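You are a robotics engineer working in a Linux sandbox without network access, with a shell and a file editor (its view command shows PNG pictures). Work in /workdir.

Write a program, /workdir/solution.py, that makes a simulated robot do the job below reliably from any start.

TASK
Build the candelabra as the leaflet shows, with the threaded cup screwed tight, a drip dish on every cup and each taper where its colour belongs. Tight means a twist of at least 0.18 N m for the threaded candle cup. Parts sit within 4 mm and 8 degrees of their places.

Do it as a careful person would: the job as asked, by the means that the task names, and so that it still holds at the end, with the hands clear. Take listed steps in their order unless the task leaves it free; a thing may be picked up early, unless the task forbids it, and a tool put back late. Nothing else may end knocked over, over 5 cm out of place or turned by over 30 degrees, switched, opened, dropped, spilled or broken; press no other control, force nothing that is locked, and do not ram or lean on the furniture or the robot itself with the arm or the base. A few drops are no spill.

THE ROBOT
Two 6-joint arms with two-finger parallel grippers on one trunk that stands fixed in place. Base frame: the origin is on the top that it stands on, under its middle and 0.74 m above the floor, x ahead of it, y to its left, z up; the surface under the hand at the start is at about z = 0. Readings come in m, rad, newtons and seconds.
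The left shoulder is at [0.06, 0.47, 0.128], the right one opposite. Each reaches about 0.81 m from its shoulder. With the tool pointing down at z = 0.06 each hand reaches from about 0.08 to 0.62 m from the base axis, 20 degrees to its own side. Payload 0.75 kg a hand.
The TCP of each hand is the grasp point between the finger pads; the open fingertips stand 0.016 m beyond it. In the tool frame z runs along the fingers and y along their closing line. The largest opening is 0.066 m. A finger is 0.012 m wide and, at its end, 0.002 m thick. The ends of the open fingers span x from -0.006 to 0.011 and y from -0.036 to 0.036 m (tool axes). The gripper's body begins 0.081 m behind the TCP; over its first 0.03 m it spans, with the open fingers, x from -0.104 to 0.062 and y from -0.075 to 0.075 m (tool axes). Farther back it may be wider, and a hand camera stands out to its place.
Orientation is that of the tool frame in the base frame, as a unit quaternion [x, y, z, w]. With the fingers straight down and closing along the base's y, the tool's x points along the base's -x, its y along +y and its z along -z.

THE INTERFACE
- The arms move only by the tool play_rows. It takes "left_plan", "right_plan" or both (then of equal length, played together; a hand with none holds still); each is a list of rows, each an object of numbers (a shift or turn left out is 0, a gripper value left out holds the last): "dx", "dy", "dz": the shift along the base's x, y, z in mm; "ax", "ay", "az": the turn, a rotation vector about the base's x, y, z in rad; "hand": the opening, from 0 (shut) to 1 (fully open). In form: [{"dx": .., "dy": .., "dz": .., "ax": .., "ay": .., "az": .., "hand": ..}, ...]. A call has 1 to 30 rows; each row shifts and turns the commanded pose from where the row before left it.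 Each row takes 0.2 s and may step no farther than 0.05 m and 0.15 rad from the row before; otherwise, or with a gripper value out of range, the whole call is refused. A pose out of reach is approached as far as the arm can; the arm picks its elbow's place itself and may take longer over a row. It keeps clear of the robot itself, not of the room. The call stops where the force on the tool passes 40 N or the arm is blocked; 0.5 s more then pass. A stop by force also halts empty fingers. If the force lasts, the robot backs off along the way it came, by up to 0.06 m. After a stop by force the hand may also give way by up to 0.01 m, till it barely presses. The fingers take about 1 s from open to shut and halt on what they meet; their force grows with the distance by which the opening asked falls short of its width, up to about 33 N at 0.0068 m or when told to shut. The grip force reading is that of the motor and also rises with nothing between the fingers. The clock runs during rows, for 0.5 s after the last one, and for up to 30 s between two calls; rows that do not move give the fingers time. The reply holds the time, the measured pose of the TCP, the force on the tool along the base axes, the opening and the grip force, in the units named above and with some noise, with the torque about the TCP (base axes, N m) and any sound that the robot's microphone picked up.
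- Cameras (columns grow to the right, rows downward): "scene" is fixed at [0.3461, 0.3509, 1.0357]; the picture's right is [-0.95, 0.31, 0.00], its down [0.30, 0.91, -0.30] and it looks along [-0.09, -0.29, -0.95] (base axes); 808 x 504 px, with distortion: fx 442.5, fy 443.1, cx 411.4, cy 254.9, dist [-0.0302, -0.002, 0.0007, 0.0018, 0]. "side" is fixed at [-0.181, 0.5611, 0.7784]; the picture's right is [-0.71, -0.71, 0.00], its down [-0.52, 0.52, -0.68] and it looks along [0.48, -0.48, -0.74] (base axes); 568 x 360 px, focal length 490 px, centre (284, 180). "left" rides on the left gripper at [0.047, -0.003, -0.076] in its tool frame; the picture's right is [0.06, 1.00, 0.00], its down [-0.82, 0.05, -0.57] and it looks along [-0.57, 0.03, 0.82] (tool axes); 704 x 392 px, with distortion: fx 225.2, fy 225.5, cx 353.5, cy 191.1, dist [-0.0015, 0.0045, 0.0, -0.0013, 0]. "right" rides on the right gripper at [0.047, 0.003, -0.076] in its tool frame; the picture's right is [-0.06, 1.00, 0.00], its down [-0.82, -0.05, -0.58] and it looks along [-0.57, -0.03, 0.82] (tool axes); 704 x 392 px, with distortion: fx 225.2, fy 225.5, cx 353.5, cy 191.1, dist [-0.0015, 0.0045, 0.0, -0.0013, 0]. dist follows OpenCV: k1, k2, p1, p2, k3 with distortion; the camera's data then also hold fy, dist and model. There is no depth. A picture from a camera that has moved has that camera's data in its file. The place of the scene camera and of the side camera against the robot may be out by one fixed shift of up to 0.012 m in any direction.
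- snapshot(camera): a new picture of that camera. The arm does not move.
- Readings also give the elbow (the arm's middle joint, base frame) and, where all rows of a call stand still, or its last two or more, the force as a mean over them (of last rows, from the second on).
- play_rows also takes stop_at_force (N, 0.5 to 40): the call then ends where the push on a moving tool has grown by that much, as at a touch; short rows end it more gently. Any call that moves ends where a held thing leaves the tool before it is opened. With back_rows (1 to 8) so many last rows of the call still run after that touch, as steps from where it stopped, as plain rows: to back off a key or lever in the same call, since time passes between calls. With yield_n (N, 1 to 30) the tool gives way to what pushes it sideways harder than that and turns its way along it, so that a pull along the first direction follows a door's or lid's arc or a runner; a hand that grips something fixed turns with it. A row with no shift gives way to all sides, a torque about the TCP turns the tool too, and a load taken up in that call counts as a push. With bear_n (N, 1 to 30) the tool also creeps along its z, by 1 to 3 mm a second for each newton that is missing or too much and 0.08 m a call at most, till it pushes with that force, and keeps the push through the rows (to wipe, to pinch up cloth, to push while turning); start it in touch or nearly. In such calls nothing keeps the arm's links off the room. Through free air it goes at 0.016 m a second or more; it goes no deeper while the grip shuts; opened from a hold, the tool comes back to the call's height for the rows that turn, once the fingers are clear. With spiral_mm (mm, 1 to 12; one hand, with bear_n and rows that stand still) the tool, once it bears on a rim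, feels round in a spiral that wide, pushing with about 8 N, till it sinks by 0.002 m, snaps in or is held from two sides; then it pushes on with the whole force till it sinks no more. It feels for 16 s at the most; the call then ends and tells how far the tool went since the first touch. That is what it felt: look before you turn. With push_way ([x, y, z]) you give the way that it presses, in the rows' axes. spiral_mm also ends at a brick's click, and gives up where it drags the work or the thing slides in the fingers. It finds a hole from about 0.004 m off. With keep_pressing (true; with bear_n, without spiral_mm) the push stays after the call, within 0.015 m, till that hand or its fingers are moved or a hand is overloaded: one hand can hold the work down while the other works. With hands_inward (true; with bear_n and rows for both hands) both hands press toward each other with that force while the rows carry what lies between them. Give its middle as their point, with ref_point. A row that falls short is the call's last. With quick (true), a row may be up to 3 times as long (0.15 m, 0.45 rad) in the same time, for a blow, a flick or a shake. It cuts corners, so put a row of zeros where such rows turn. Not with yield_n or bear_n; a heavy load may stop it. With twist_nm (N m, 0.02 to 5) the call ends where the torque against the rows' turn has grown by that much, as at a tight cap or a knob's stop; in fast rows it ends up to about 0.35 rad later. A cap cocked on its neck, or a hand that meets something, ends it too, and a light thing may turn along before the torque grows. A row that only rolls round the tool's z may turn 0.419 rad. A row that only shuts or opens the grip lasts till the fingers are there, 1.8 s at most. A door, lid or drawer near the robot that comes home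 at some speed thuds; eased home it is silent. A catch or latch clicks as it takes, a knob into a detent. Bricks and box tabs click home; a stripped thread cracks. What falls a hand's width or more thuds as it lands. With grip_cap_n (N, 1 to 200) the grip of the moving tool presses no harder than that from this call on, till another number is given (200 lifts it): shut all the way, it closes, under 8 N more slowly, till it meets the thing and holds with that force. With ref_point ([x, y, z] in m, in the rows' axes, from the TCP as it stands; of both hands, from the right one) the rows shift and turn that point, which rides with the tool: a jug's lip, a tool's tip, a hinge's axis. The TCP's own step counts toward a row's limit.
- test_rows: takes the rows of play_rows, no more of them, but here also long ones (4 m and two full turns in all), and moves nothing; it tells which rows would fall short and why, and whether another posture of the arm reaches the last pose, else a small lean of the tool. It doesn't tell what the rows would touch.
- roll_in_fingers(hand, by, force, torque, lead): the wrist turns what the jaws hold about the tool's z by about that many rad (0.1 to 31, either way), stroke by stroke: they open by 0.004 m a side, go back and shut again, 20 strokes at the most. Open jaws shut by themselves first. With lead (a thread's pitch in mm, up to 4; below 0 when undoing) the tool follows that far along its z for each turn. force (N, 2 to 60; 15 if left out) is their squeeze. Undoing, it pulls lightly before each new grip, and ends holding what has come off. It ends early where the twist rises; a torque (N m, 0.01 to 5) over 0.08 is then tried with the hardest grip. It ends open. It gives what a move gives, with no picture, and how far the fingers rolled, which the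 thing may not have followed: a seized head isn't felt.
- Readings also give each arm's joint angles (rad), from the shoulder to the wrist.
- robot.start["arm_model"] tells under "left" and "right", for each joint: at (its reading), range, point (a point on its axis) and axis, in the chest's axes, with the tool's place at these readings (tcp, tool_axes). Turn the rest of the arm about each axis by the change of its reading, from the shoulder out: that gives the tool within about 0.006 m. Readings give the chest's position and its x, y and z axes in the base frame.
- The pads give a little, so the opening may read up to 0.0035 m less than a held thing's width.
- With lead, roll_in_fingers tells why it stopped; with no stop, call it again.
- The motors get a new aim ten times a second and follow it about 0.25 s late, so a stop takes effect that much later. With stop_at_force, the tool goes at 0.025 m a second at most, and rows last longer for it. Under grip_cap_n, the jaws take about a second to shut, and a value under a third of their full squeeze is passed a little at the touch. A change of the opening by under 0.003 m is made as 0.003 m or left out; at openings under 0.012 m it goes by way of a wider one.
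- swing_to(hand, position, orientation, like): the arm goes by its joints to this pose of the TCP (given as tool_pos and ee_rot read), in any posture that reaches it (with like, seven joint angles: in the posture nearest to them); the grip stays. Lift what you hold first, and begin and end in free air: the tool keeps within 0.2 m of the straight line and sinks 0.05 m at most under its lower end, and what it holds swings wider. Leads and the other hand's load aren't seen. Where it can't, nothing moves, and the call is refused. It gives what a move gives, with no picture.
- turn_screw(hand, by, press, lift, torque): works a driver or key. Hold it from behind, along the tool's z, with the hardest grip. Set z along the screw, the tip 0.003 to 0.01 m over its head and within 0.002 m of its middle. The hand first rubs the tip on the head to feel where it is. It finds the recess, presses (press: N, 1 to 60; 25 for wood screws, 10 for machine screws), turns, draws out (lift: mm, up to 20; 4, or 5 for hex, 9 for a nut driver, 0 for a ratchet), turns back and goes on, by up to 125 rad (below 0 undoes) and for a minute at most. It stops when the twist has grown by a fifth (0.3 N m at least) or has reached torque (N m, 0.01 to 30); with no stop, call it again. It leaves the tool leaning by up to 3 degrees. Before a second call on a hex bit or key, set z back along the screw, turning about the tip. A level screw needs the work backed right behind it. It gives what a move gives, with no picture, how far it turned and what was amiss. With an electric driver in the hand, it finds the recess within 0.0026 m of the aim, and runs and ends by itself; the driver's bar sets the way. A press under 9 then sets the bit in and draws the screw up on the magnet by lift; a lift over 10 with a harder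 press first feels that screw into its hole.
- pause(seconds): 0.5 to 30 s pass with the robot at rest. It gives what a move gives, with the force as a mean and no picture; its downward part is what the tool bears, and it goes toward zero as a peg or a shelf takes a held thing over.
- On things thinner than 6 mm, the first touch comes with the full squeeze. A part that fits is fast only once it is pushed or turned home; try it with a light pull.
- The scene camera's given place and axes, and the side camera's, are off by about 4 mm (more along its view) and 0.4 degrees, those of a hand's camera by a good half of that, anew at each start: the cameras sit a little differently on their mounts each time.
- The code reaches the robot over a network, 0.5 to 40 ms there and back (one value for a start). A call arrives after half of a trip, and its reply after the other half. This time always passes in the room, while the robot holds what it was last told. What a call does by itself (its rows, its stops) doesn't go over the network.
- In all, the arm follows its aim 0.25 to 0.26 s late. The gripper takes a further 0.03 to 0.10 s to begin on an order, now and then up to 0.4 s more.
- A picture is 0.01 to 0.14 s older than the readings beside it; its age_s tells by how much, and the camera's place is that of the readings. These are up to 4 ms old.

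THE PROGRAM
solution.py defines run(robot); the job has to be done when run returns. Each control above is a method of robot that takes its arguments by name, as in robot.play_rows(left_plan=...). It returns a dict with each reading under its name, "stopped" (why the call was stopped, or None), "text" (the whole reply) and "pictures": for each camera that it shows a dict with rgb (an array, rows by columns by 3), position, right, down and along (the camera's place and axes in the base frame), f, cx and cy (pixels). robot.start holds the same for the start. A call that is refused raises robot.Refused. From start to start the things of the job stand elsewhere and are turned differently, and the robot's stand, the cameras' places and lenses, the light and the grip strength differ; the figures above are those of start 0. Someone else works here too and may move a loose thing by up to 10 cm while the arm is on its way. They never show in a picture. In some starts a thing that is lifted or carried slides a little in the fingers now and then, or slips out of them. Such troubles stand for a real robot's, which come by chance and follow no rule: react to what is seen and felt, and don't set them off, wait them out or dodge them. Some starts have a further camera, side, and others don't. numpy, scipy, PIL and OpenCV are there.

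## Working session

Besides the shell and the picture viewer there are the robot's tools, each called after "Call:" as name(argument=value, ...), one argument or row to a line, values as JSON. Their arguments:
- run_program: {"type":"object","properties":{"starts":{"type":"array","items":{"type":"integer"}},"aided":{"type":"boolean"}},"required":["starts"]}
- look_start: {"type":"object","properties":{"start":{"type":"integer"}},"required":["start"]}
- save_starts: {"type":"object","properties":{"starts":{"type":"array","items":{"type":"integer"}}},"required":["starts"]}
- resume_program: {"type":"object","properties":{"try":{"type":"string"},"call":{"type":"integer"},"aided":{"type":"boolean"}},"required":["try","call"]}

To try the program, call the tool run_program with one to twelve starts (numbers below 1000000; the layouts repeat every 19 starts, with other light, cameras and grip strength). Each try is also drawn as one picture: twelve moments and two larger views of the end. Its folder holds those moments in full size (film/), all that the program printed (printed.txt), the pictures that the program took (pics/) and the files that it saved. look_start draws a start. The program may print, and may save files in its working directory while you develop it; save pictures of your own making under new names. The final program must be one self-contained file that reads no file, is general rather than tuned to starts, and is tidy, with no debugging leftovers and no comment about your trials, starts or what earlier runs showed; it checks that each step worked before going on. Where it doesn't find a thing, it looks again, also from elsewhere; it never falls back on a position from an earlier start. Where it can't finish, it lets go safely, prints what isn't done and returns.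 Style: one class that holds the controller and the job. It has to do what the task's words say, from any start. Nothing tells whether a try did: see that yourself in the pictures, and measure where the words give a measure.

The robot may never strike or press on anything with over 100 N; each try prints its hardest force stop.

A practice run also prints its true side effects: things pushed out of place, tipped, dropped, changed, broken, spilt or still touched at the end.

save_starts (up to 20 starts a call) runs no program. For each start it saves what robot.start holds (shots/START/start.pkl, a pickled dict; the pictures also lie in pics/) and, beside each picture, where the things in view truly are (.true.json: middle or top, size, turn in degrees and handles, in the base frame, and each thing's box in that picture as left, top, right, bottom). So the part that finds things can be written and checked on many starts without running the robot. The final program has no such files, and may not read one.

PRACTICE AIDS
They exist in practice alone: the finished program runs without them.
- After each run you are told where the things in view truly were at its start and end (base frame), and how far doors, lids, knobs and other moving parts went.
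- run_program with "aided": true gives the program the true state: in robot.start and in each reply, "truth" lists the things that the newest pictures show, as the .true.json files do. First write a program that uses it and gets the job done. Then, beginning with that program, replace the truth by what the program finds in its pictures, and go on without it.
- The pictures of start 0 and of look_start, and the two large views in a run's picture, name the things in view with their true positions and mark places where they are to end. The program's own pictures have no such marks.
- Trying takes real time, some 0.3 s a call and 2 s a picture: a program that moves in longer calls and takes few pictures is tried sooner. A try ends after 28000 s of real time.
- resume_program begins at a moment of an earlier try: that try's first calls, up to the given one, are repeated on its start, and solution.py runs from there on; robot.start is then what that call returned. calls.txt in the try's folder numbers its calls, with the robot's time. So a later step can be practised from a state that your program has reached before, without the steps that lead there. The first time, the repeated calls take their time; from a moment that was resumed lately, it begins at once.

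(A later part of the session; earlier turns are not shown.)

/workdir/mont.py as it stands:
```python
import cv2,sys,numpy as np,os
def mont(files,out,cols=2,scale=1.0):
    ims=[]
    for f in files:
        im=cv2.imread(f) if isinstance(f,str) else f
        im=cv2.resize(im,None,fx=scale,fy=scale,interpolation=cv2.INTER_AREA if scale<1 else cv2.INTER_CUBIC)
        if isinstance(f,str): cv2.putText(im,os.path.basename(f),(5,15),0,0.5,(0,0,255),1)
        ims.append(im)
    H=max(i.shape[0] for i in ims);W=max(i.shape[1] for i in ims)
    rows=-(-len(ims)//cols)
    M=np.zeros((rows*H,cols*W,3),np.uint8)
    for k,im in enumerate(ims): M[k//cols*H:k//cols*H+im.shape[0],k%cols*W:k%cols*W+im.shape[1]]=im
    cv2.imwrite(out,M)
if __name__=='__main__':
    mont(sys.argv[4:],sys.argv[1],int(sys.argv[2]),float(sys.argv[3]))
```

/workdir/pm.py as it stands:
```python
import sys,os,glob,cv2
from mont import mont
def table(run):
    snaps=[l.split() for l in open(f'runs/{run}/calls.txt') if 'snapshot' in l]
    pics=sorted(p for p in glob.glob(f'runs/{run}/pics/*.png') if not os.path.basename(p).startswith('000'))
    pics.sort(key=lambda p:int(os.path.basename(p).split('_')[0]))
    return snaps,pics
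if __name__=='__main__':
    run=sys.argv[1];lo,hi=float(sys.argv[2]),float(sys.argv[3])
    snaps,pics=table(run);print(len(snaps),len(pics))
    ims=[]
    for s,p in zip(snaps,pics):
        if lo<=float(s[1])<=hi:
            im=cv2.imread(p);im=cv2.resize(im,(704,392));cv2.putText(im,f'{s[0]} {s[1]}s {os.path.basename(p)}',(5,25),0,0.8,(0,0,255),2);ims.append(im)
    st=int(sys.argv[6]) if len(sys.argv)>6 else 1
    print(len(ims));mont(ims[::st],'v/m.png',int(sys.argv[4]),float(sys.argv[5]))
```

View /workdir/v/m1.png

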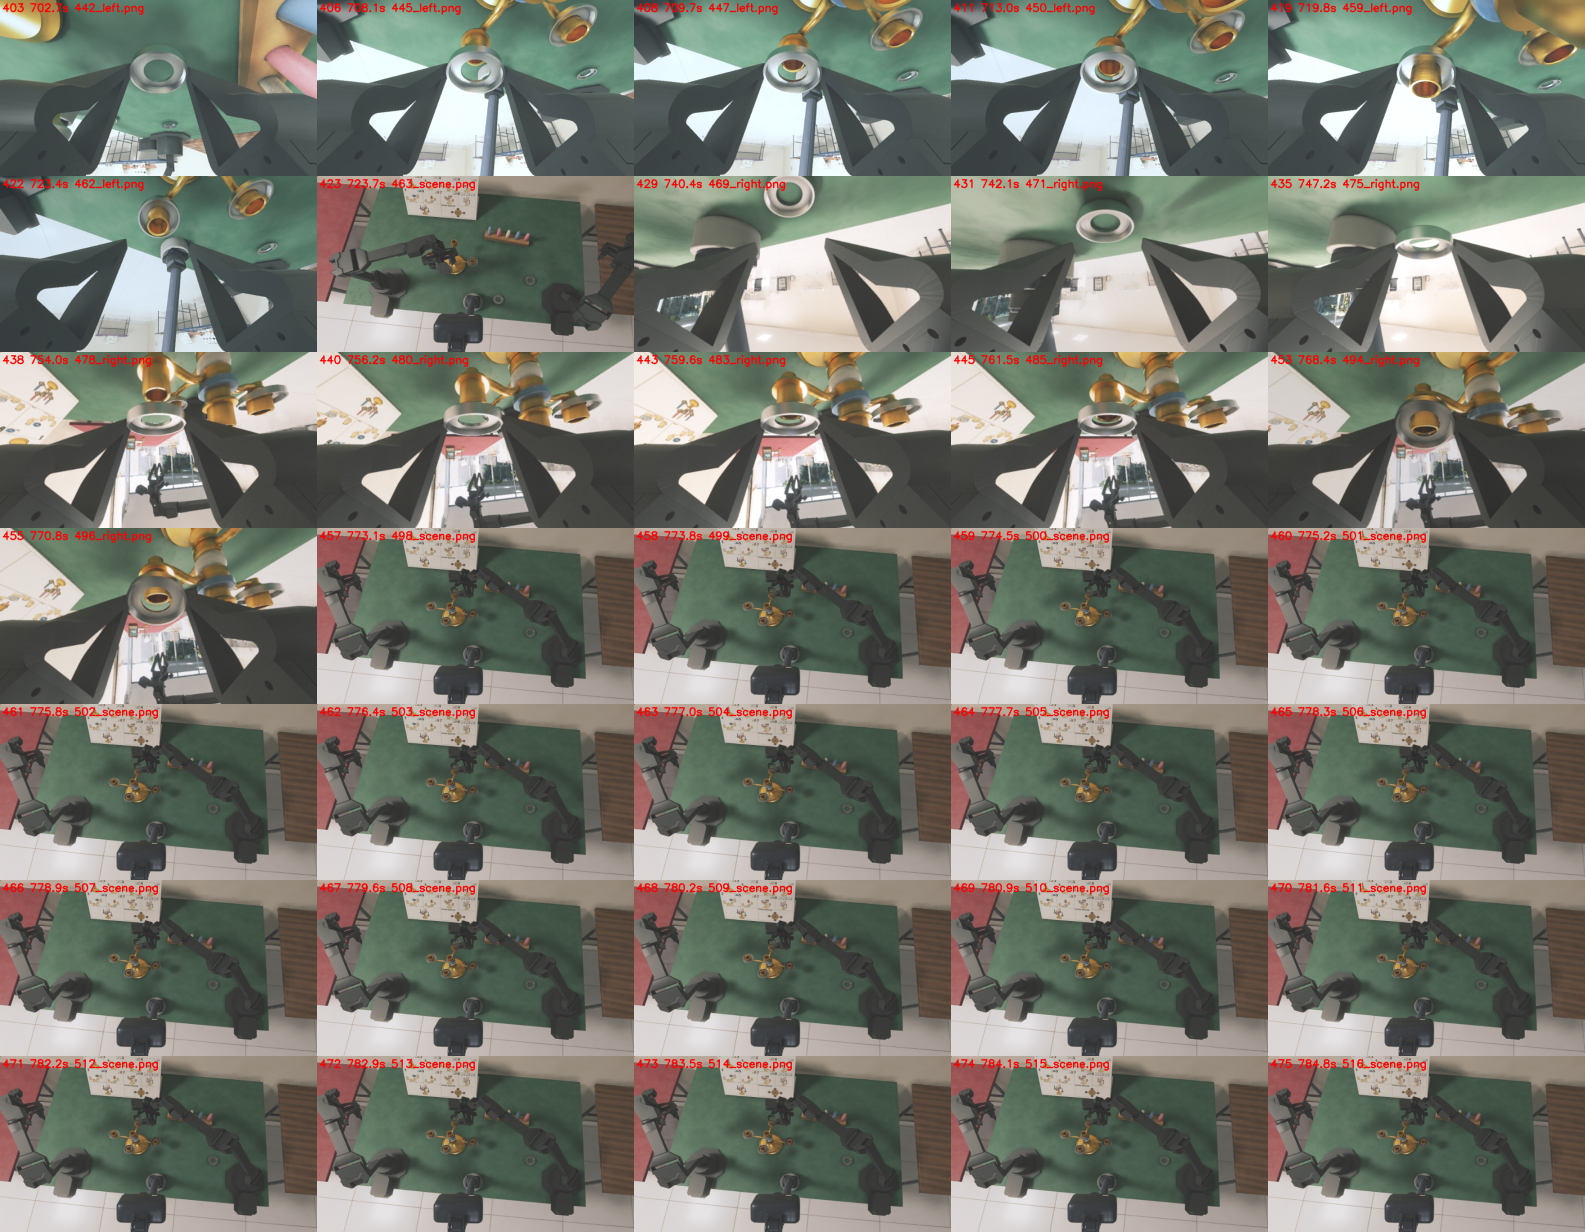

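View /workdir/v/m2.png

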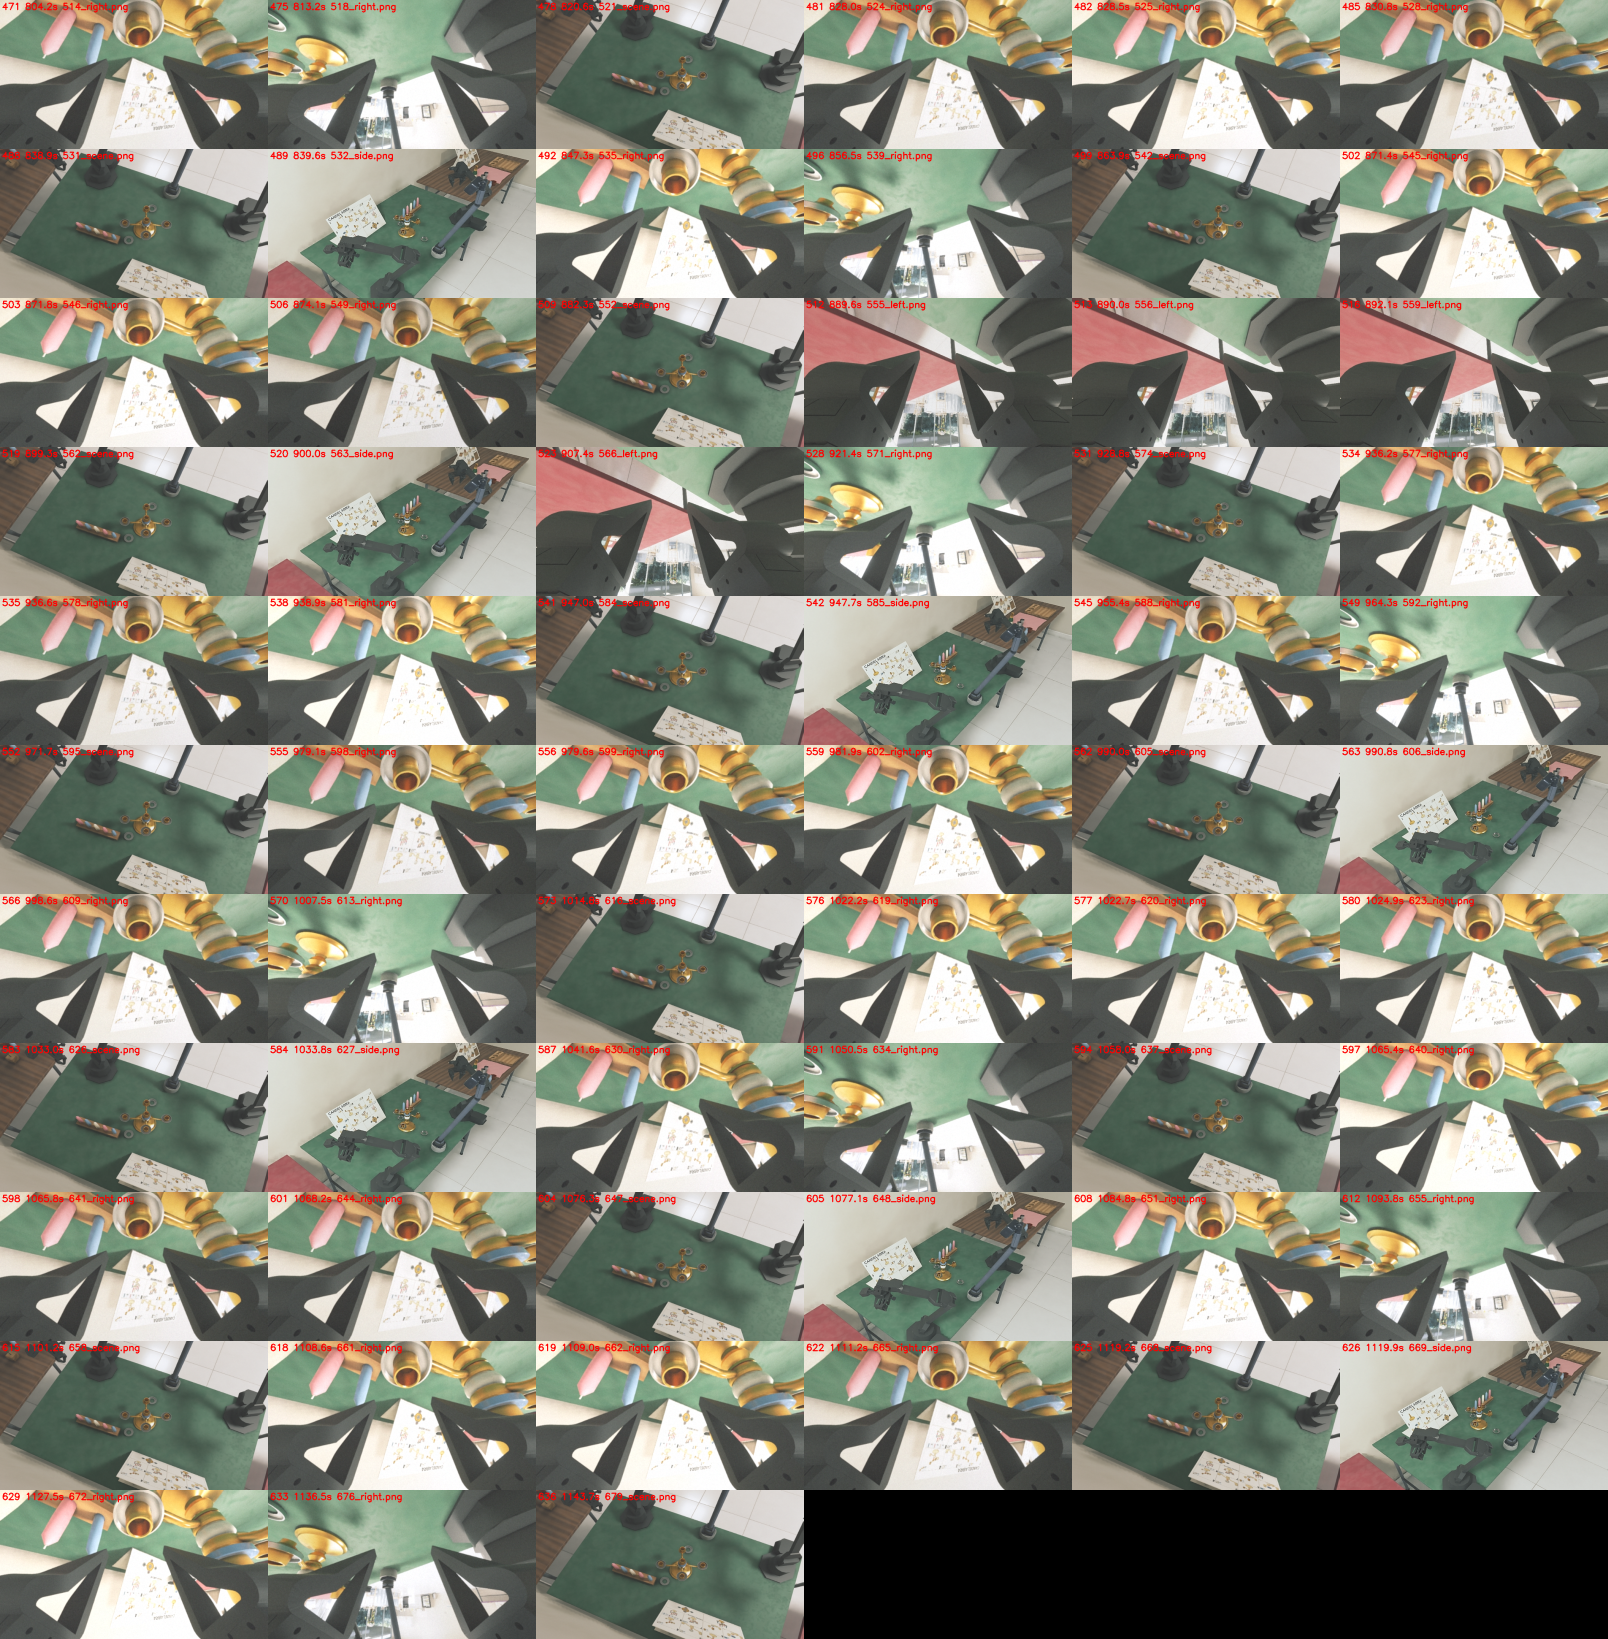

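```bash
cd /workdir; python pm.py 041_start120 230 400 7 0.32 1; cp v/m.png v/m1.png; python - <<'E'
import glob
for r in ('041_start115','041_start116','041_start119','041_start121'):
    print(r,[f.split('/')[-1][:-4] for f in sorted(glob.glob(f'/workdir/runs/{r}/film/*'))])
E
```

```text
257 257
30
041_start115 ['00_0s', '01_65s', '02_159s', '03_236s', '04_375s', '05_455s', '06_612s', '07_750s', '08_986s', '09_1116s', '10_1257s', '11_1265s']
041_start116 ['00_0s', '01_46s', '02_114s', '03_173s', '04_248s', '05_353s', '06_547s', '07_651s', '08_737s', '09_864s', '10_992s', '11_1067s']
041_start119 ['00_0s', '01_66s', '02_132s', '03_255s', '04_414s', '05_618s', '06_714s', '07_775s', '08_779s', '09_782s', '10_784s', '11_797s']
041_start121 ['00_0s', '01_45s', '02_144s', '03_276s', '04_410s', '05_662s', '06_800s', '07_977s', '08_1051s', '09_1173s', '10_1465s', '11_1505s']
```

View /workdir/v/m1.png

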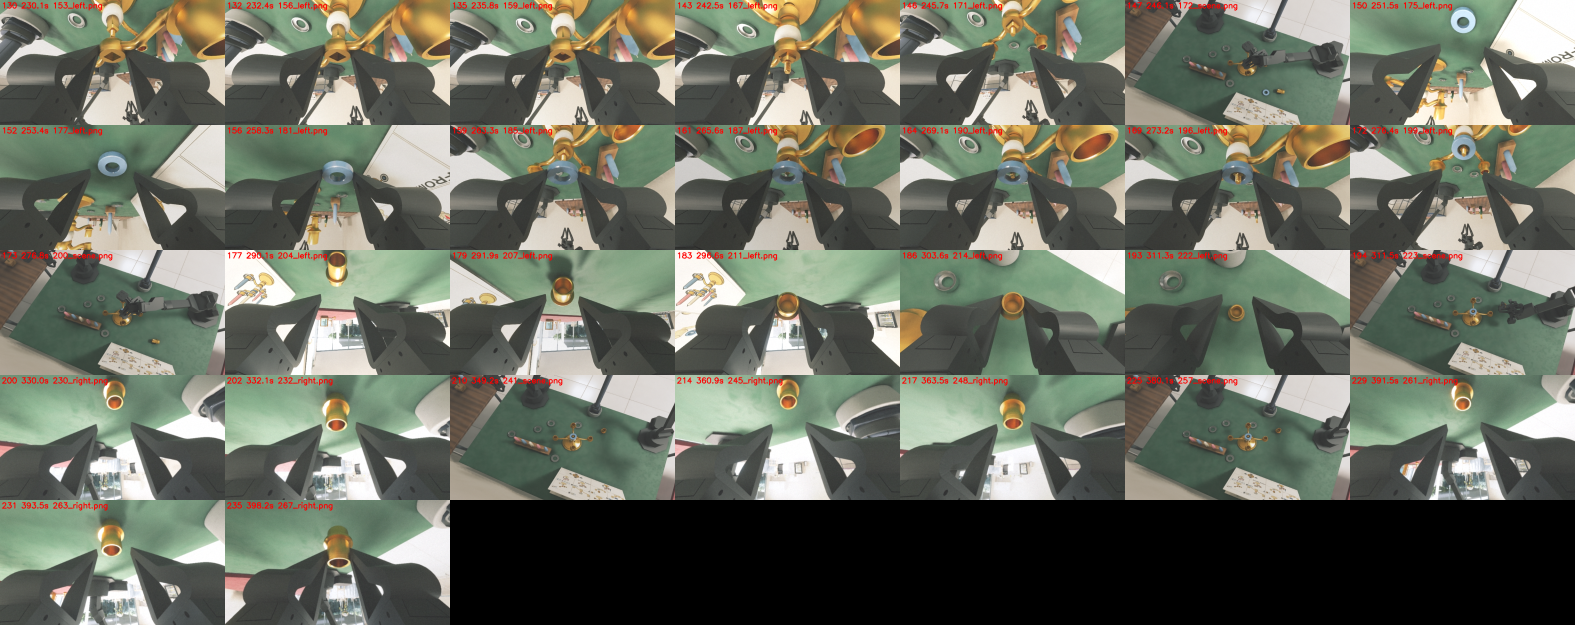

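```bash
cd /workdir; ls; wc -l src/*.py solution.py; cat ed.py; cat build.sh; cat m29.py
```

```text
E.py
L.sh
P.sh
S.sh
a1.py
a10.py
a11.py
a12.py
a13.py
a14.py
a15.py
a16.py
a17.py
a18.py
a19.py
a2.py
a20.py
a21.py
a22.py
a23.py
a24.py
a25.py
a26.py
a27.py
a28.py
a29.py
a3.py
a30.py
a31.py
a4.py
a40.py
a41.py
a42.py
a43.py
a44.py
a45.py
a46.py
a47.py
a48.py
a49.py
a5.py
a50.py
a51.py
a52.py
a53.py
a54.py
a55.py
a56.py
a57.py
a58.py
a59.py
a6.py
a60.py
a61.py
a62.py
a63.py
a64.py
a65.py
a66.py
a67.py
a68.py
a69.py
a7.py
a70.py
a71.py
a72.py
a73.py
a74.py
a75.py
a76.py
a77.py
a78.py
a79.py
a8.py
a80.py
a80b.py
a81.py
a82.py
a83.py
a84.py
a85.py
a86.py
a87.py
a88.py
a89.py
a9.py
a90.py
a91.py
a92.py
a93.py
a94.py
a95.py
a96.py
a97.py
a98.py
a99.py
all.py
armres.npy
b1.py
b2.py
b3.py
b4.py
b5.py
ba.pkl
ba.py
ba0.pkl
base.py
build.sh
c1.py
c2.py
c3.py
c4.py
c5.py
c6.py
c7.py
c8.py
col.pkl
dims.json
dims0.json
dv.py
e1.py
e2.py
e3.py
e4.py
e6.py
e7.py
e8.py
e_1.py
e_10.py
e_11.py
e_12.py
e_13.py
e_14.py
e_15.py
e_16.py
e_17.py
e_2.py
e_20.py
e_21.py
e_22.py
e_23.py
e_24.py
e_3.py
e_4.py
e_5.py
e_6.py
e_7.py
ed.py
final_038.py
final_041.py
final_a.py
fing.py
fr.pkl
k0.py
kin.py
leaf.pkl
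leaf2.pkl
lg.py
m1.py
m2.py
m20.py
m21.py
m22.py
m23.py
m24.py
m25.py
m26.py
m27.py
m28.py
m29.py
m3.py
m30.py
m4.py
mkfinal.py
models.py
mont.py
pics
plot.py
pm.py
runs
selfd.pkl
sh1.py
shots
solution.py
src
src_030
src_031
src_032
src_032pre
src_033
src_034
src_035b
src_036
src_037
src_038
src_039
src_040
src_ctx3
src_ctx4
src_ctx5
start0
t1.py
tap.npy
truth.py
v
vis.py
z1.py
z2.py
    49 src/dev.py
   185 src/p1.py
   290 src/p2.py
   240 src/p3.py
   392 src/p4.py
   342 src/p5.py
   674 src/p6.py
  2106 solution.py
  4278 total
def sub(f,a,b,n=1):
    f='/workdir/src/'+f+'.py';s=open(f).read();assert s.count(a)>=1,(f,a);assert n==0 or s.count(a)==1,('many',f,a);open(f,'w').write(s.replace(a,b))
def between(f,a,b,new):
    f='/workdir/src/'+f+'.py';s=open(f).read();i=s.index(a);j=s.index(b,i+1) if b else len(s);open(f,'w').write(s[:i]+new+s[j:])
#!/bin/bash
cd /workdir; if [ "$1" = final ]; then python mkfinal.py; else cat src/p?.py src/dev.py $1 > solution.py; fi; python -c "import ast;ast.parse(open('solution.py').read())"
def guard(b):
    t=b.__class__.tried
    def tried(s,a):
        ok=t(s,a);s.ntrouble=getattr(s,'ntrouble',0)+(not ok)
        if s.ntrouble>=8 or TAP.n>1100 and not s.done: raise Abort('too much trouble')
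        return ok
    b.__class__.tried=tried
def MAIN(b): guard(b);b.build()
```

```bash
cd /workdir; cat src/p6.py | head -420
```

```text
    def leaflet_steps(self):
        """What goes where, in the leaflet's order; `entry` is how far above its seat a part meets its holder."""
        def step(kind, holder, place, entry, play, colour=None):
            lift = entry + (34 if holder is self.post and kind != "cup" else 20)
            return Record(kind=kind, colour=colour, holder=holder, place=place, entry=entry * MM, lift=lift * MM,
                          play=play * MM, short={"cup": 8, "taper": 9}.get(kind, 4.5) * MM, part=None, checked=False)

        long_arm, short_arm, cup = (self.named(kind)[0] for kind in ("long arm", "short arm", "cup"))
        steps = [step("long arm", self.post, np.eye(4), 68, 1.2),
                 step("bead", self.post, shift(0, 0, 18 * MM), 50, 1.0),
                 step("short arm", self.post, shift(0, 0, 42 * MM) @ turn(0, 0, np.pi / 2), 26, 1.2),
                 step("collar", self.post, shift(0, 0, 60 * MM), 8, 1.0),
                 step("cup", self.post, shift(0, 0, 70 * MM), 12, 0.6)]
        cups = [(long_arm, 110, "blue"), (long_arm, -110, "blue"), (short_arm, 80, "pink"), (short_arm, -80, "pink"),
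                (cup, 0, "cream")]
        steps += [step("dish", holder, shift(x * MM, 0, 20 * MM), 26, 0.65) for holder, x, _ in cups]
        steps += [step("taper", holder, shift(x * MM, 0, 24 * MM), 22, 0.45, colour) for holder, x, colour in cups]
        return steps

    def next_move(self, steps, layout, used):
        """Of the steps that the leaflet lets be next, the hardest one that can be done, and the best route for it."""
        def best_route(step, stops):
            seat = layout[id(step.holder)][1] @ step.place
            parts = [part for part in self.named(step.kind, step.colour) if id(part) in layout and id(part) not in used]
            routes = (self.route(part, seat, step.lift, layout, stops) for part in parts)
            return min(routes, key=self.cost_of, default=None)

        steps = [step for step in steps if step.kind == steps[0].kind][:1 if steps[0].kind == "dish" else None]
        for stops in range(3):
            moves = [(step, route) for step in steps for route in [best_route(step, stops)] if route]
            if moves:
                step, route = max(moves, key=lambda move: self.cost_of(move[1]))
                if stops < 2 and self.cost_of(route) > 8 + 6 * stops:
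                    route = min(route, best_route(step, stops + 1), key=self.cost_of)
                return step, route
        return steps[0], None

    def steps_left(self):
        return [step for step in self.steps if step.part is None]

    def built_ids(self):
        return {id(thing) for thing in self.things if self.is_built(thing)}

    def rehearse(self, layout, limit):
        """Goes through the steps that are left in the mind.

        Gives their cost, how many stay undone (one that is only just possible counts in part), and where the snags lie.
        """
        layout, used, plan = dict(layout), self.built_ids(), Record(undone=0, cost=0, snags=[])
        steps = [step for step in self.steps_left() if step.kind != "cup" or id(self.named("cup")[0]) not in used]
        while steps and plan.cost < limit:
            step, route = self.next_move(steps, layout, used)
            if route is None:
                plan.snags = [pose[:3, 3] for key, (kind, pose) in layout.items()
                              if kind == step.kind and key not in used]
                steps *= bool(plan.snags)  # a part that is missing is no matter of room
                break
            used.add(id(route[-1].part))
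            around = self.obstacles({key: entry for key, entry in layout.items() if key not in used})
            gaps, nearest = around.query(moved(route[-1].target, shape_of(step.kind).cloud), distance_upper_bound=0.1)
            if gaps.min() < 10 * MM:
                plan.snags = [around.data[nearest[gaps.argmin()]]]
                break
            if any(leg.risky for leg in route):
                plan.undone, plan.snags = plan.undone + 0.25, plan.snags + [route[0].source[:3, 3]]
            plan.cost += self.cost_of(route) + 30 * np.exp(-gaps.min() / (8 * MM))
            layout[id(route[-1].part)] = step.kind, route[-1].target
            steps = [other for other in steps if other is not step]
        plan.undone += len(steps)
        return plan

    def hard_to_screw(self, layout):
        """Tells whether the cup is still to be screwed in, at a place where the arms only just reach it."""
        step = self.steps[4]
        site = self.site("cup", layout[id(self.post)][1] @ step.place, grasps_of("cup", "screw"), step.lift, None)
        return step.part is None and site.bounds.min() > 1.6

    def prospect(self, layout):
        """The better rehearsal of the two ways in which the arms go on the square post."""
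        best = Record(undone=np.inf, cost=np.inf)
        for spin in [turn(0, 0, 0)] + [turn(0, 0, np.pi / 2)] * (self.steps[0].part is None):
            plan = self.rehearse({**layout, id(self.post): ("post", layout[id(self.post)][1] @ spin)},
                                 np.inf if best.undone else best.cost)
            self.note("prospect", layout[id(self.foot)][1][:2, 3], spin[1, 0], float(plan.undone), plan.cost)
            plan.spin = spin
            best = min(best, plan, key=lambda each: (each.undone, each.cost))
        if self.hard_to_screw(layout):
            best.undone, best.snags = best.undone + 0.5, []
        return best

    # Finding things.

    @staticmethod
    def lookout(hand, inward, radius, height):
        """A pose with the fingers down, `inward` degrees round from straight ahead of the shoulder."""
        way = -np.sign(hand.shoulder[1]) * inward * DEGREE
        return shift(*hand.shoulder[:2], height) @ turn(0, 0, way) @ shift(radius, 0, 0) @ pointing(0)

    def stand_aside(self, hand):
        aside = self.lookout(hand, -30, 0.19, 0.28)
        if np.linalg.norm((self.pose_of(hand) - aside)[:3, 3]) > 0.05:
            self.travel(hand, aside)

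    def take_turn(self, hand):
        """Clears the other hand out of the way."""
        self.stand_aside(self.other(hand))

    def viewpoints(self, hand, point, distance):
        """Poses from which the hand's camera sees a point well, with the fingertips `distance` short of it."""
        obstacles, options = self.obstacles(self.layout()), []
        for azimuth in range(0, 360, 20):
            for tilt in (10, 27, 45):
                attitude = turn(0, 0, azimuth * DEGREE) @ pointing(tilt * DEGREE)
                tool = shift(*point) @ attitude @ shift(0, 0, -FINGERTIP - distance)
                cost = strain(hand, self.postures_for(hand, tool)) + ((tilt - 27) / 25) ** 2
                if cost < np.inf and clearance(obstacles, placed(tool, hand_spheres(66)), 0.03) > 0.02:
                    options.append((cost, tool))
        return [tool for _, tool in sorted(options, key=lambda option: option[0])]

    def go_and_see(self, hand, tool):
        """Takes an empty hand to a viewpoint, with the fingers out of the camera's way."""
        self.take_turn(hand)
        self.travel(hand, tool)
        if hand.gap < 35 * MM:
            self.set_opening(hand, 60)

    def calibrate_camera(self, hand, view):
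        """Finds where a hand's camera sits from the fingertips that it shows."""
        tips = [self.new_body(finger.kind + "tip", hand, finger.local, colour="dark") for finger in hand.fingers]
        for _ in range(3):
            for tip in tips:
                self.confirm(view, tip, {None: screen(shape_of(tip.kind), np.eye(4))})

    def scan(self, camera, least=0.62):
        """Takes a picture, and searches it for what is missing."""
        view = self.view_of(camera)
        self.study(view)
        self.claim(view, least)
        return view

    def survey(self):
        """Looks the table over with all cameras."""
        for hand in self.hands:
            self.stand_aside(hand)
        for camera in self.fixed_cameras:
            self.scan(camera)
        for hand in self.hands:
            for inward in (20, 70):
                self.travel(hand, self.lookout(hand, inward, 0.22, 0.27))
                self.calibrate_camera(hand, self.scan(hand.camera))
            self.stand_aside(hand)

    def lacking(self):
        return [thing for thing in self.missing() if thing.kind not in SCENERY]

    def cameras_over(self, places):
        """Brings each free hand's camera over each of the places."""
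        for place in places:
            for hand in self.hands:
                height = max(place[2], self.top - 0.06 if self.foot.local is None else 0.04)
                for tool in self.viewpoints(hand, [*place[:2], height], 0.12)[:1] if self.part_in(hand) is None else ():
                    if self.tried(lambda: self.go_and_see(hand, tool)):
                        yield hand.camera

    def cameras_for_search(self):
        """Brings one camera after the other into place: near where a thing was last seen, then all over the table."""
        places = [thing.last_seen for thing in self.lacking() if thing.last_seen is not None]
        for hand in self.hands:
            if any(np.linalg.norm(self.pose_of(hand)[:2, 3] - place[:2]) < 0.15 for place in places):
                yield hand.camera
        if self.foot.local is not None:
            yield from self.cameras_over(places)
        for hand in self.hands:
            self.stand_aside(hand)
        yield from self.fixed_cameras
        yield from self.cameras_over(places + [(x, y, 0) for x in (0.2, 0.45) for y in (-0.3, 0, 0.3)])

    def search(self):
        """Looks for the parts that are missing till all are found, the second time round in any attitude."""
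        for least in (0.62, 0.52):
            for camera in self.cameras_for_search() if self.lacking() else ():
                self.scan(camera, least)
                if not self.lacking():
                    return
            for thing in self.lacking():
                thing.fallen = True

    def check_table(self):
        """Looks from above for parts that have been moved; after trouble, with the empty hands out of the view."""
        troubled, self.troubled = self.troubled, False
        for hand in self.hands:
            if troubled and self.part_in(hand) is None:
                self.stand_aside(hand)
        if self.drop_absent(self.view_of(self.fixed_cameras[0])):
            self.search()

    def find_post_turn(self):
        """Looks at the square post from close by with both hands to learn how it is turned."""
        for hand in self.hands:
            for tool in self.viewpoints(hand, moved(self.pose_of(self.post), [0, 0, 0.075]), 0.04)[:1]:
                self.go_and_see(hand, tool)
                view = self.look(hand, self.foot)
                if not self.post_turn_known():
                    self.fit_post_turn(view, self.steps[0].part or self.post, range(-90, 90, 9), 0.5)
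        if not self.post_turn_known():
            raise RuntimeError("the post can't be seen")
        self.arranged = False

    # The job.

    def arrange(self):
        """Chooses how the arms go on the post, but first moves a part or the foot if the job would get stuck."""
        layout = self.layout()
        plan, remedy = self.prospect(layout), None
        suspects = self.parts_near(plan.snags)
        if not all(part.seen_closely for part in suspects):
            return self.examine([part for part in suspects if not part.seen_closely])
        shiftings = islice(self.shiftings(layout), 4 if plan.undone < 0.5 else None)
        for leg, outcome in chain(self.errands(layout, suspects), shiftings) if plan.undone else ():
            other = self.prospect(outcome)
            if other.undone < plan.undone:
                plan, remedy = other, leg
            if not plan.undone:
                break
        if remedy is None:
            self.post.local, self.arranged = self.post.local @ plan.spin, True
            return None
        self.note("remedy", remedy.part.kind, remedy.source[:3, 3], remedy.target[:3, 3], plan.undone)
        return self.drag_foot(remedy) if remedy.part is self.foot else self.carry_out(remedy)

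    def parts_near(self, points):
        """The few parts on the table that lie nearest to any of the points."""
        def distance(part):
            cloud = moved(self.pose_of(part), shape_of(part.kind).cloud)
            return min((np.linalg.norm(cloud - point, axis=1).min() for point in points), default=np.inf)

        parts = [part for part in self.loose() if part is not self.foot and distance(part) < 0.13]
        return sorted(parts, key=distance)[:3]

    def doubtful(self):
        """The parts that only one camera has seen, and only from afar."""
        return [part for part in self.loose() if not part.seen_closely and len(part.witnesses) < 2]

    def examine(self, parts):
        """Makes sure from close by that the parts are where they were seen from afar."""
        for part in parts:
            for camera in self.cameras_over([self.pose_of(part)[:3, 3]]):
                self.loosen(part, self.doubt_about(part, 3))
                if self.tried(lambda: self.look(camera.parent, part)) or part.local is None:
                    break
            else:
                if len(part.witnesses) < 2:
                    self.lose(part)
            part.seen_closely = part.local is not None

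    def errands(self, layout, parts):
        """Transfers that take one of the parts to a free spot well away from the foot, each with what comes of it."""
        spots = self.obstacles(layout, extra=moved(self.pose_of(self.foot), ring(0.14, 0.1, 24)))
        for part in parts:
            if part.kind != "taper" or self.pose_of(part)[2, 2] < 0.9:
                relay = self.relay(part, layout, spots)
                legs = filter(None, (relay.leg(0, place) for place in relay.places))
                for leg in sorted(legs, key=lambda each: each.cost)[:2]:
                    yield leg, {**layout, id(part): (part.kind, leg.target)}

    def shiftings(self, layout):
        """Transfers that slide the foot to other places, the likeliest first, each with what comes of it."""
        foot, built = self.pose_of(self.foot), self.built_ids()
        around = self.obstacles({key: entry for key, entry in layout.items() if key not in built})
        body = np.vstack([moved(pose, shape_of(kind).cloud[::5])
                          for key, (kind, pose) in layout.items() if key in built])
        offsets = [radius * way for radius in (0.04, 0.08, 0.13) for way in ring(1, 0, 12)]
        offsets.sort(key=lambda each: np.linalg.norm(each) + 0.6 * np.linalg.norm(foot[:2, 3] + each[:2] - BEST_STAND))
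        for offset in offsets:
            outcome = {key: (kind, shift(*offset) @ pose if key in built else pose)
                       for key, (kind, pose) in layout.items()}
            room = min(around.query(body + share * offset, distance_upper_bound=0.1)[0].min()
                       for share in (0.3, 0.6, 1))
            leg = room > 15 * MM and not self.hard_to_screw(outcome) and self.shifting(offset, layout, around)
            if leg:
                yield leg, outcome

    def shifting(self, offset, layout, around):
        """The best way to slide the foot by an offset without turning it."""
        foot, obstacles = self.pose_of(self.foot), self.obstacles(layout, without=self.foot)
        source = self.site("foot", foot, grasps_of("foot", "carry"), HOVER, obstacles)

        def best(side, index):
            take = source.best(side, index).tool
            tools = np.array([shift(*share * offset + [0, 0, z]) @ take for share, z in ((0.5, 0), (1, 0), (1, HOVER))])
            room = min(clearance(around, placed(tool, hand_spheres(66))) for tool in tools)
            cost = strain(self.hands[side], self.postures_for(self.hands[side], tools)).sum()
            return Record(cost=cost, tool=tools[1], room=room) if room > 8 * MM else NO_WAY

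        return self.transfer(self.foot, source, Record(bounds=0, best=best))

    def drag_foot(self, leg):
        """Slides the foot over the table, since it is too heavy to lift."""
        hand, offset = leg.hand, (leg.target - leg.source)[:3, 3]
        self.grip(leg, leg.grasp.force)
        start = self.pose_of(hand)
        goal = shift(*offset + [0, 0, 3 * MM]) @ start
        try:
            self.glide(hand, goal, step=5 * MM, touching=True)
            if not hand.stop:  # the soft joints leave the foot short of the goal
                lag = np.clip((goal - self.pose_of(hand))[:2, 3], -0.02, 0.02)
                self.glide(hand, shift(*lag, 0) @ goal, step=5 * MM, touching=True)
        finally:
            self.follow(hand, [hand.angles], touching=True)
            rest = shift(*(self.pose_of(hand) - start)[:2, 3], 0) @ leg.source
            self.let_go(hand)
            self.attach(self.foot, None, rest, spread(5, 0.2, 0.2))
            self.loosen(self.post, spread(0, spin=30))
        self.rise(hand, HOVER)
        self.look(hand, self.foot)

    def look_below(self, hand, part):
        """Looks at a part before the hand goes down to the table, and at whether all else there is still in place."""
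        if self.drop_absent(self.look(hand, part)):
            raise RuntimeError("something on the table has been moved")

    def carry_out(self, leg, step=None):
        """Takes a part to a spot on the table, or to its seat for a step."""
        place = inverse(self.pose_of(step.holder)) @ leg.target if leg.seating else None
        self.pick(leg)
        return self.seat(leg.hand, step, place) if leg.seating else self.set_down(leg.hand, leg.target)

    def grip(self, leg, force):
        """Steers the open fingers round a part and shuts them."""
        hand, part = leg.hand, leg.part
        self.attempt, held = leg.take, inverse(leg.take) @ leg.source
        part.step, part.seatings = None, 0
        self.take_turn(hand)
        self.travel(hand, shift(0, 0, HOVER) @ leg.take, leg.grasp.opening)
        self.loosen(part, self.doubt_about(part, 1))
        for height in (20 * MM, 0):
            self.look_below(hand, part)
            if np.linalg.norm((self.pose_of(part) - leg.source)[:3, 3]) > 12 * MM:
                raise RuntimeError(f"the {part.kind} has moved")
            self.reach(hand, shift(0, 0, height) @ self.pose_of(part) @ inverse(held), (3 if height else 1.8) * MM)
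        self.set_opening(hand, 0, force)
        hand.grasp = Record(**{**vars(leg.grasp), "pose": inverse(held)})
        self.note("grip", part.kind, hand.gap * 1000)
        if not self.holds(hand):
            self.let_go(hand)
            self.loosen(part, self.doubt_about(part, 5))
            raise RuntimeError(f"the fingers missed the {part.kind}")

    def pick(self, leg):
        """Takes a part and lifts it."""
        hand, part = leg.hand, leg.part
        self.grip(leg, leg.grasp.force)
        held = inverse(self.pose_of(hand)) @ self.pose_of(part)
        held[1, 3] -= moved(held @ hand.grasp.pose @ inverse(leg.grasp.pose), leg.grasp.point)[1]
        self.attach(part, hand, self.pose_of(hand) @ held, spread(1.2, 1.2, 1.5, 1.5) * [1, 0.3, 1, 1, 1.3, 1])
        obstacles, cloud = self.obstacles(self.layout()), moved(self.pose_of(part), shape_of(part.kind).cloud[::3])
        heights = np.linspace(HOVER, 20 * MM, 5)
        gaps = [obstacles.query(cloud + [0, 0, height], distance_upper_bound=0.02)[0].min() for height in heights]
        self.rise(hand, heights[np.minimum(gaps, 12 * MM).argmax()])
        self.look(hand, part)

    def let_go(self, hand):
        opening, hand.grasp = hand.grasp.opening - 4, None
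        self.set_opening(hand, opening)

    def tool_for(self, hand, pose):
        """The tool's pose at which the held part has the given one."""
        return pose @ inverse(self.pose_of(self.part_in(hand))) @ self.pose_of(hand)

    def set_down(self, hand, target):
        """Sets the held part down on the table."""
        part, self.attempt = self.part_in(hand), target @ hand.grasp.pose
        self.travel(hand, self.tool_for(hand, shift(0, 0, HOVER) @ target))
        self.loosen(part, self.doubt_about(part, 0.7))
        self.look_below(hand, part)
        self.glide(hand, self.tool_for(hand, shift(0, 0, 10 * MM) @ target))
        self.lower(hand, shift(*(self.pose_of(part) - target)[:2, 3], -2 * MM) @ target, HOVER)
        rest = shift(*(self.pose_of(part) - target)[:2, 3], 0) @ target
        self.let_go(hand)
        self.attach(part, None, rest, self.resting_spread(part, rest, 3, 3))
        part.fallen = True
        if 0.5 < rest[2, 2] < 0.98:
            self.lose(part)
        self.rise(hand, HOVER)
        if part.local is not None:
            self.look(hand, part)

    def get_rid_of(self, hand):
        """Takes what a hand was left holding to its seat by another way, or else to a free spot on the table."""
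        part, step, obstacles = self.part_in(hand), self.part_in(hand).step, self.obstacles(self.layout())

        def target_for(pose, lift, most):
            way = self.site(part.kind, pose, [hand.grasp], lift, obstacles).best(int(hand is self.hands[1]), 0)
            return way.tool @ inverse(hand.grasp.pose) if way.cost < most else None

        hand.grasp.pose[:3, :3] = (inverse(self.pose_of(part)) @ self.pose_of(hand))[:3, :3]
        self.take_turn(hand)
        if step and part.seatings < 2 and self.foot.local is not None and self.post_turn_known():
            target = target_for(self.pose_of(step.holder) @ step.place, step.lift, 9)
            if target is not None:
                return self.seat(hand, step, inverse(self.pose_of(step.holder)) @ target)
        for tilt in (0, *RESTS.get(part.kind, ())):
            for stand in self.stands(part.kind, tilt, obstacles):
                target = target_for(stand, HOVER, 12)
                if target is not None:
                    return self.set_down(hand, target)
        raise RuntimeError(f"there is no room to set the {part.kind} down")

    def seat(self, hand, step, place):
        """Brings the held part to its place on the step's holder and lets go of it there."""
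        part, holder = self.part_in(hand), step.holder
        part.step, part.seatings = step, part.seatings + 1

        def seat(height, aside=(0, 0)):
            return shift(*aside, 0) @ self.pose_of(holder) @ shift(0, 0, height) @ place

        self.attempt = seat(0) @ hand.grasp.pose
        self.travel(hand, self.tool_for(hand, seat(step.lift)))
        self.loosen(part, self.doubt_about(part, 0.7))
```

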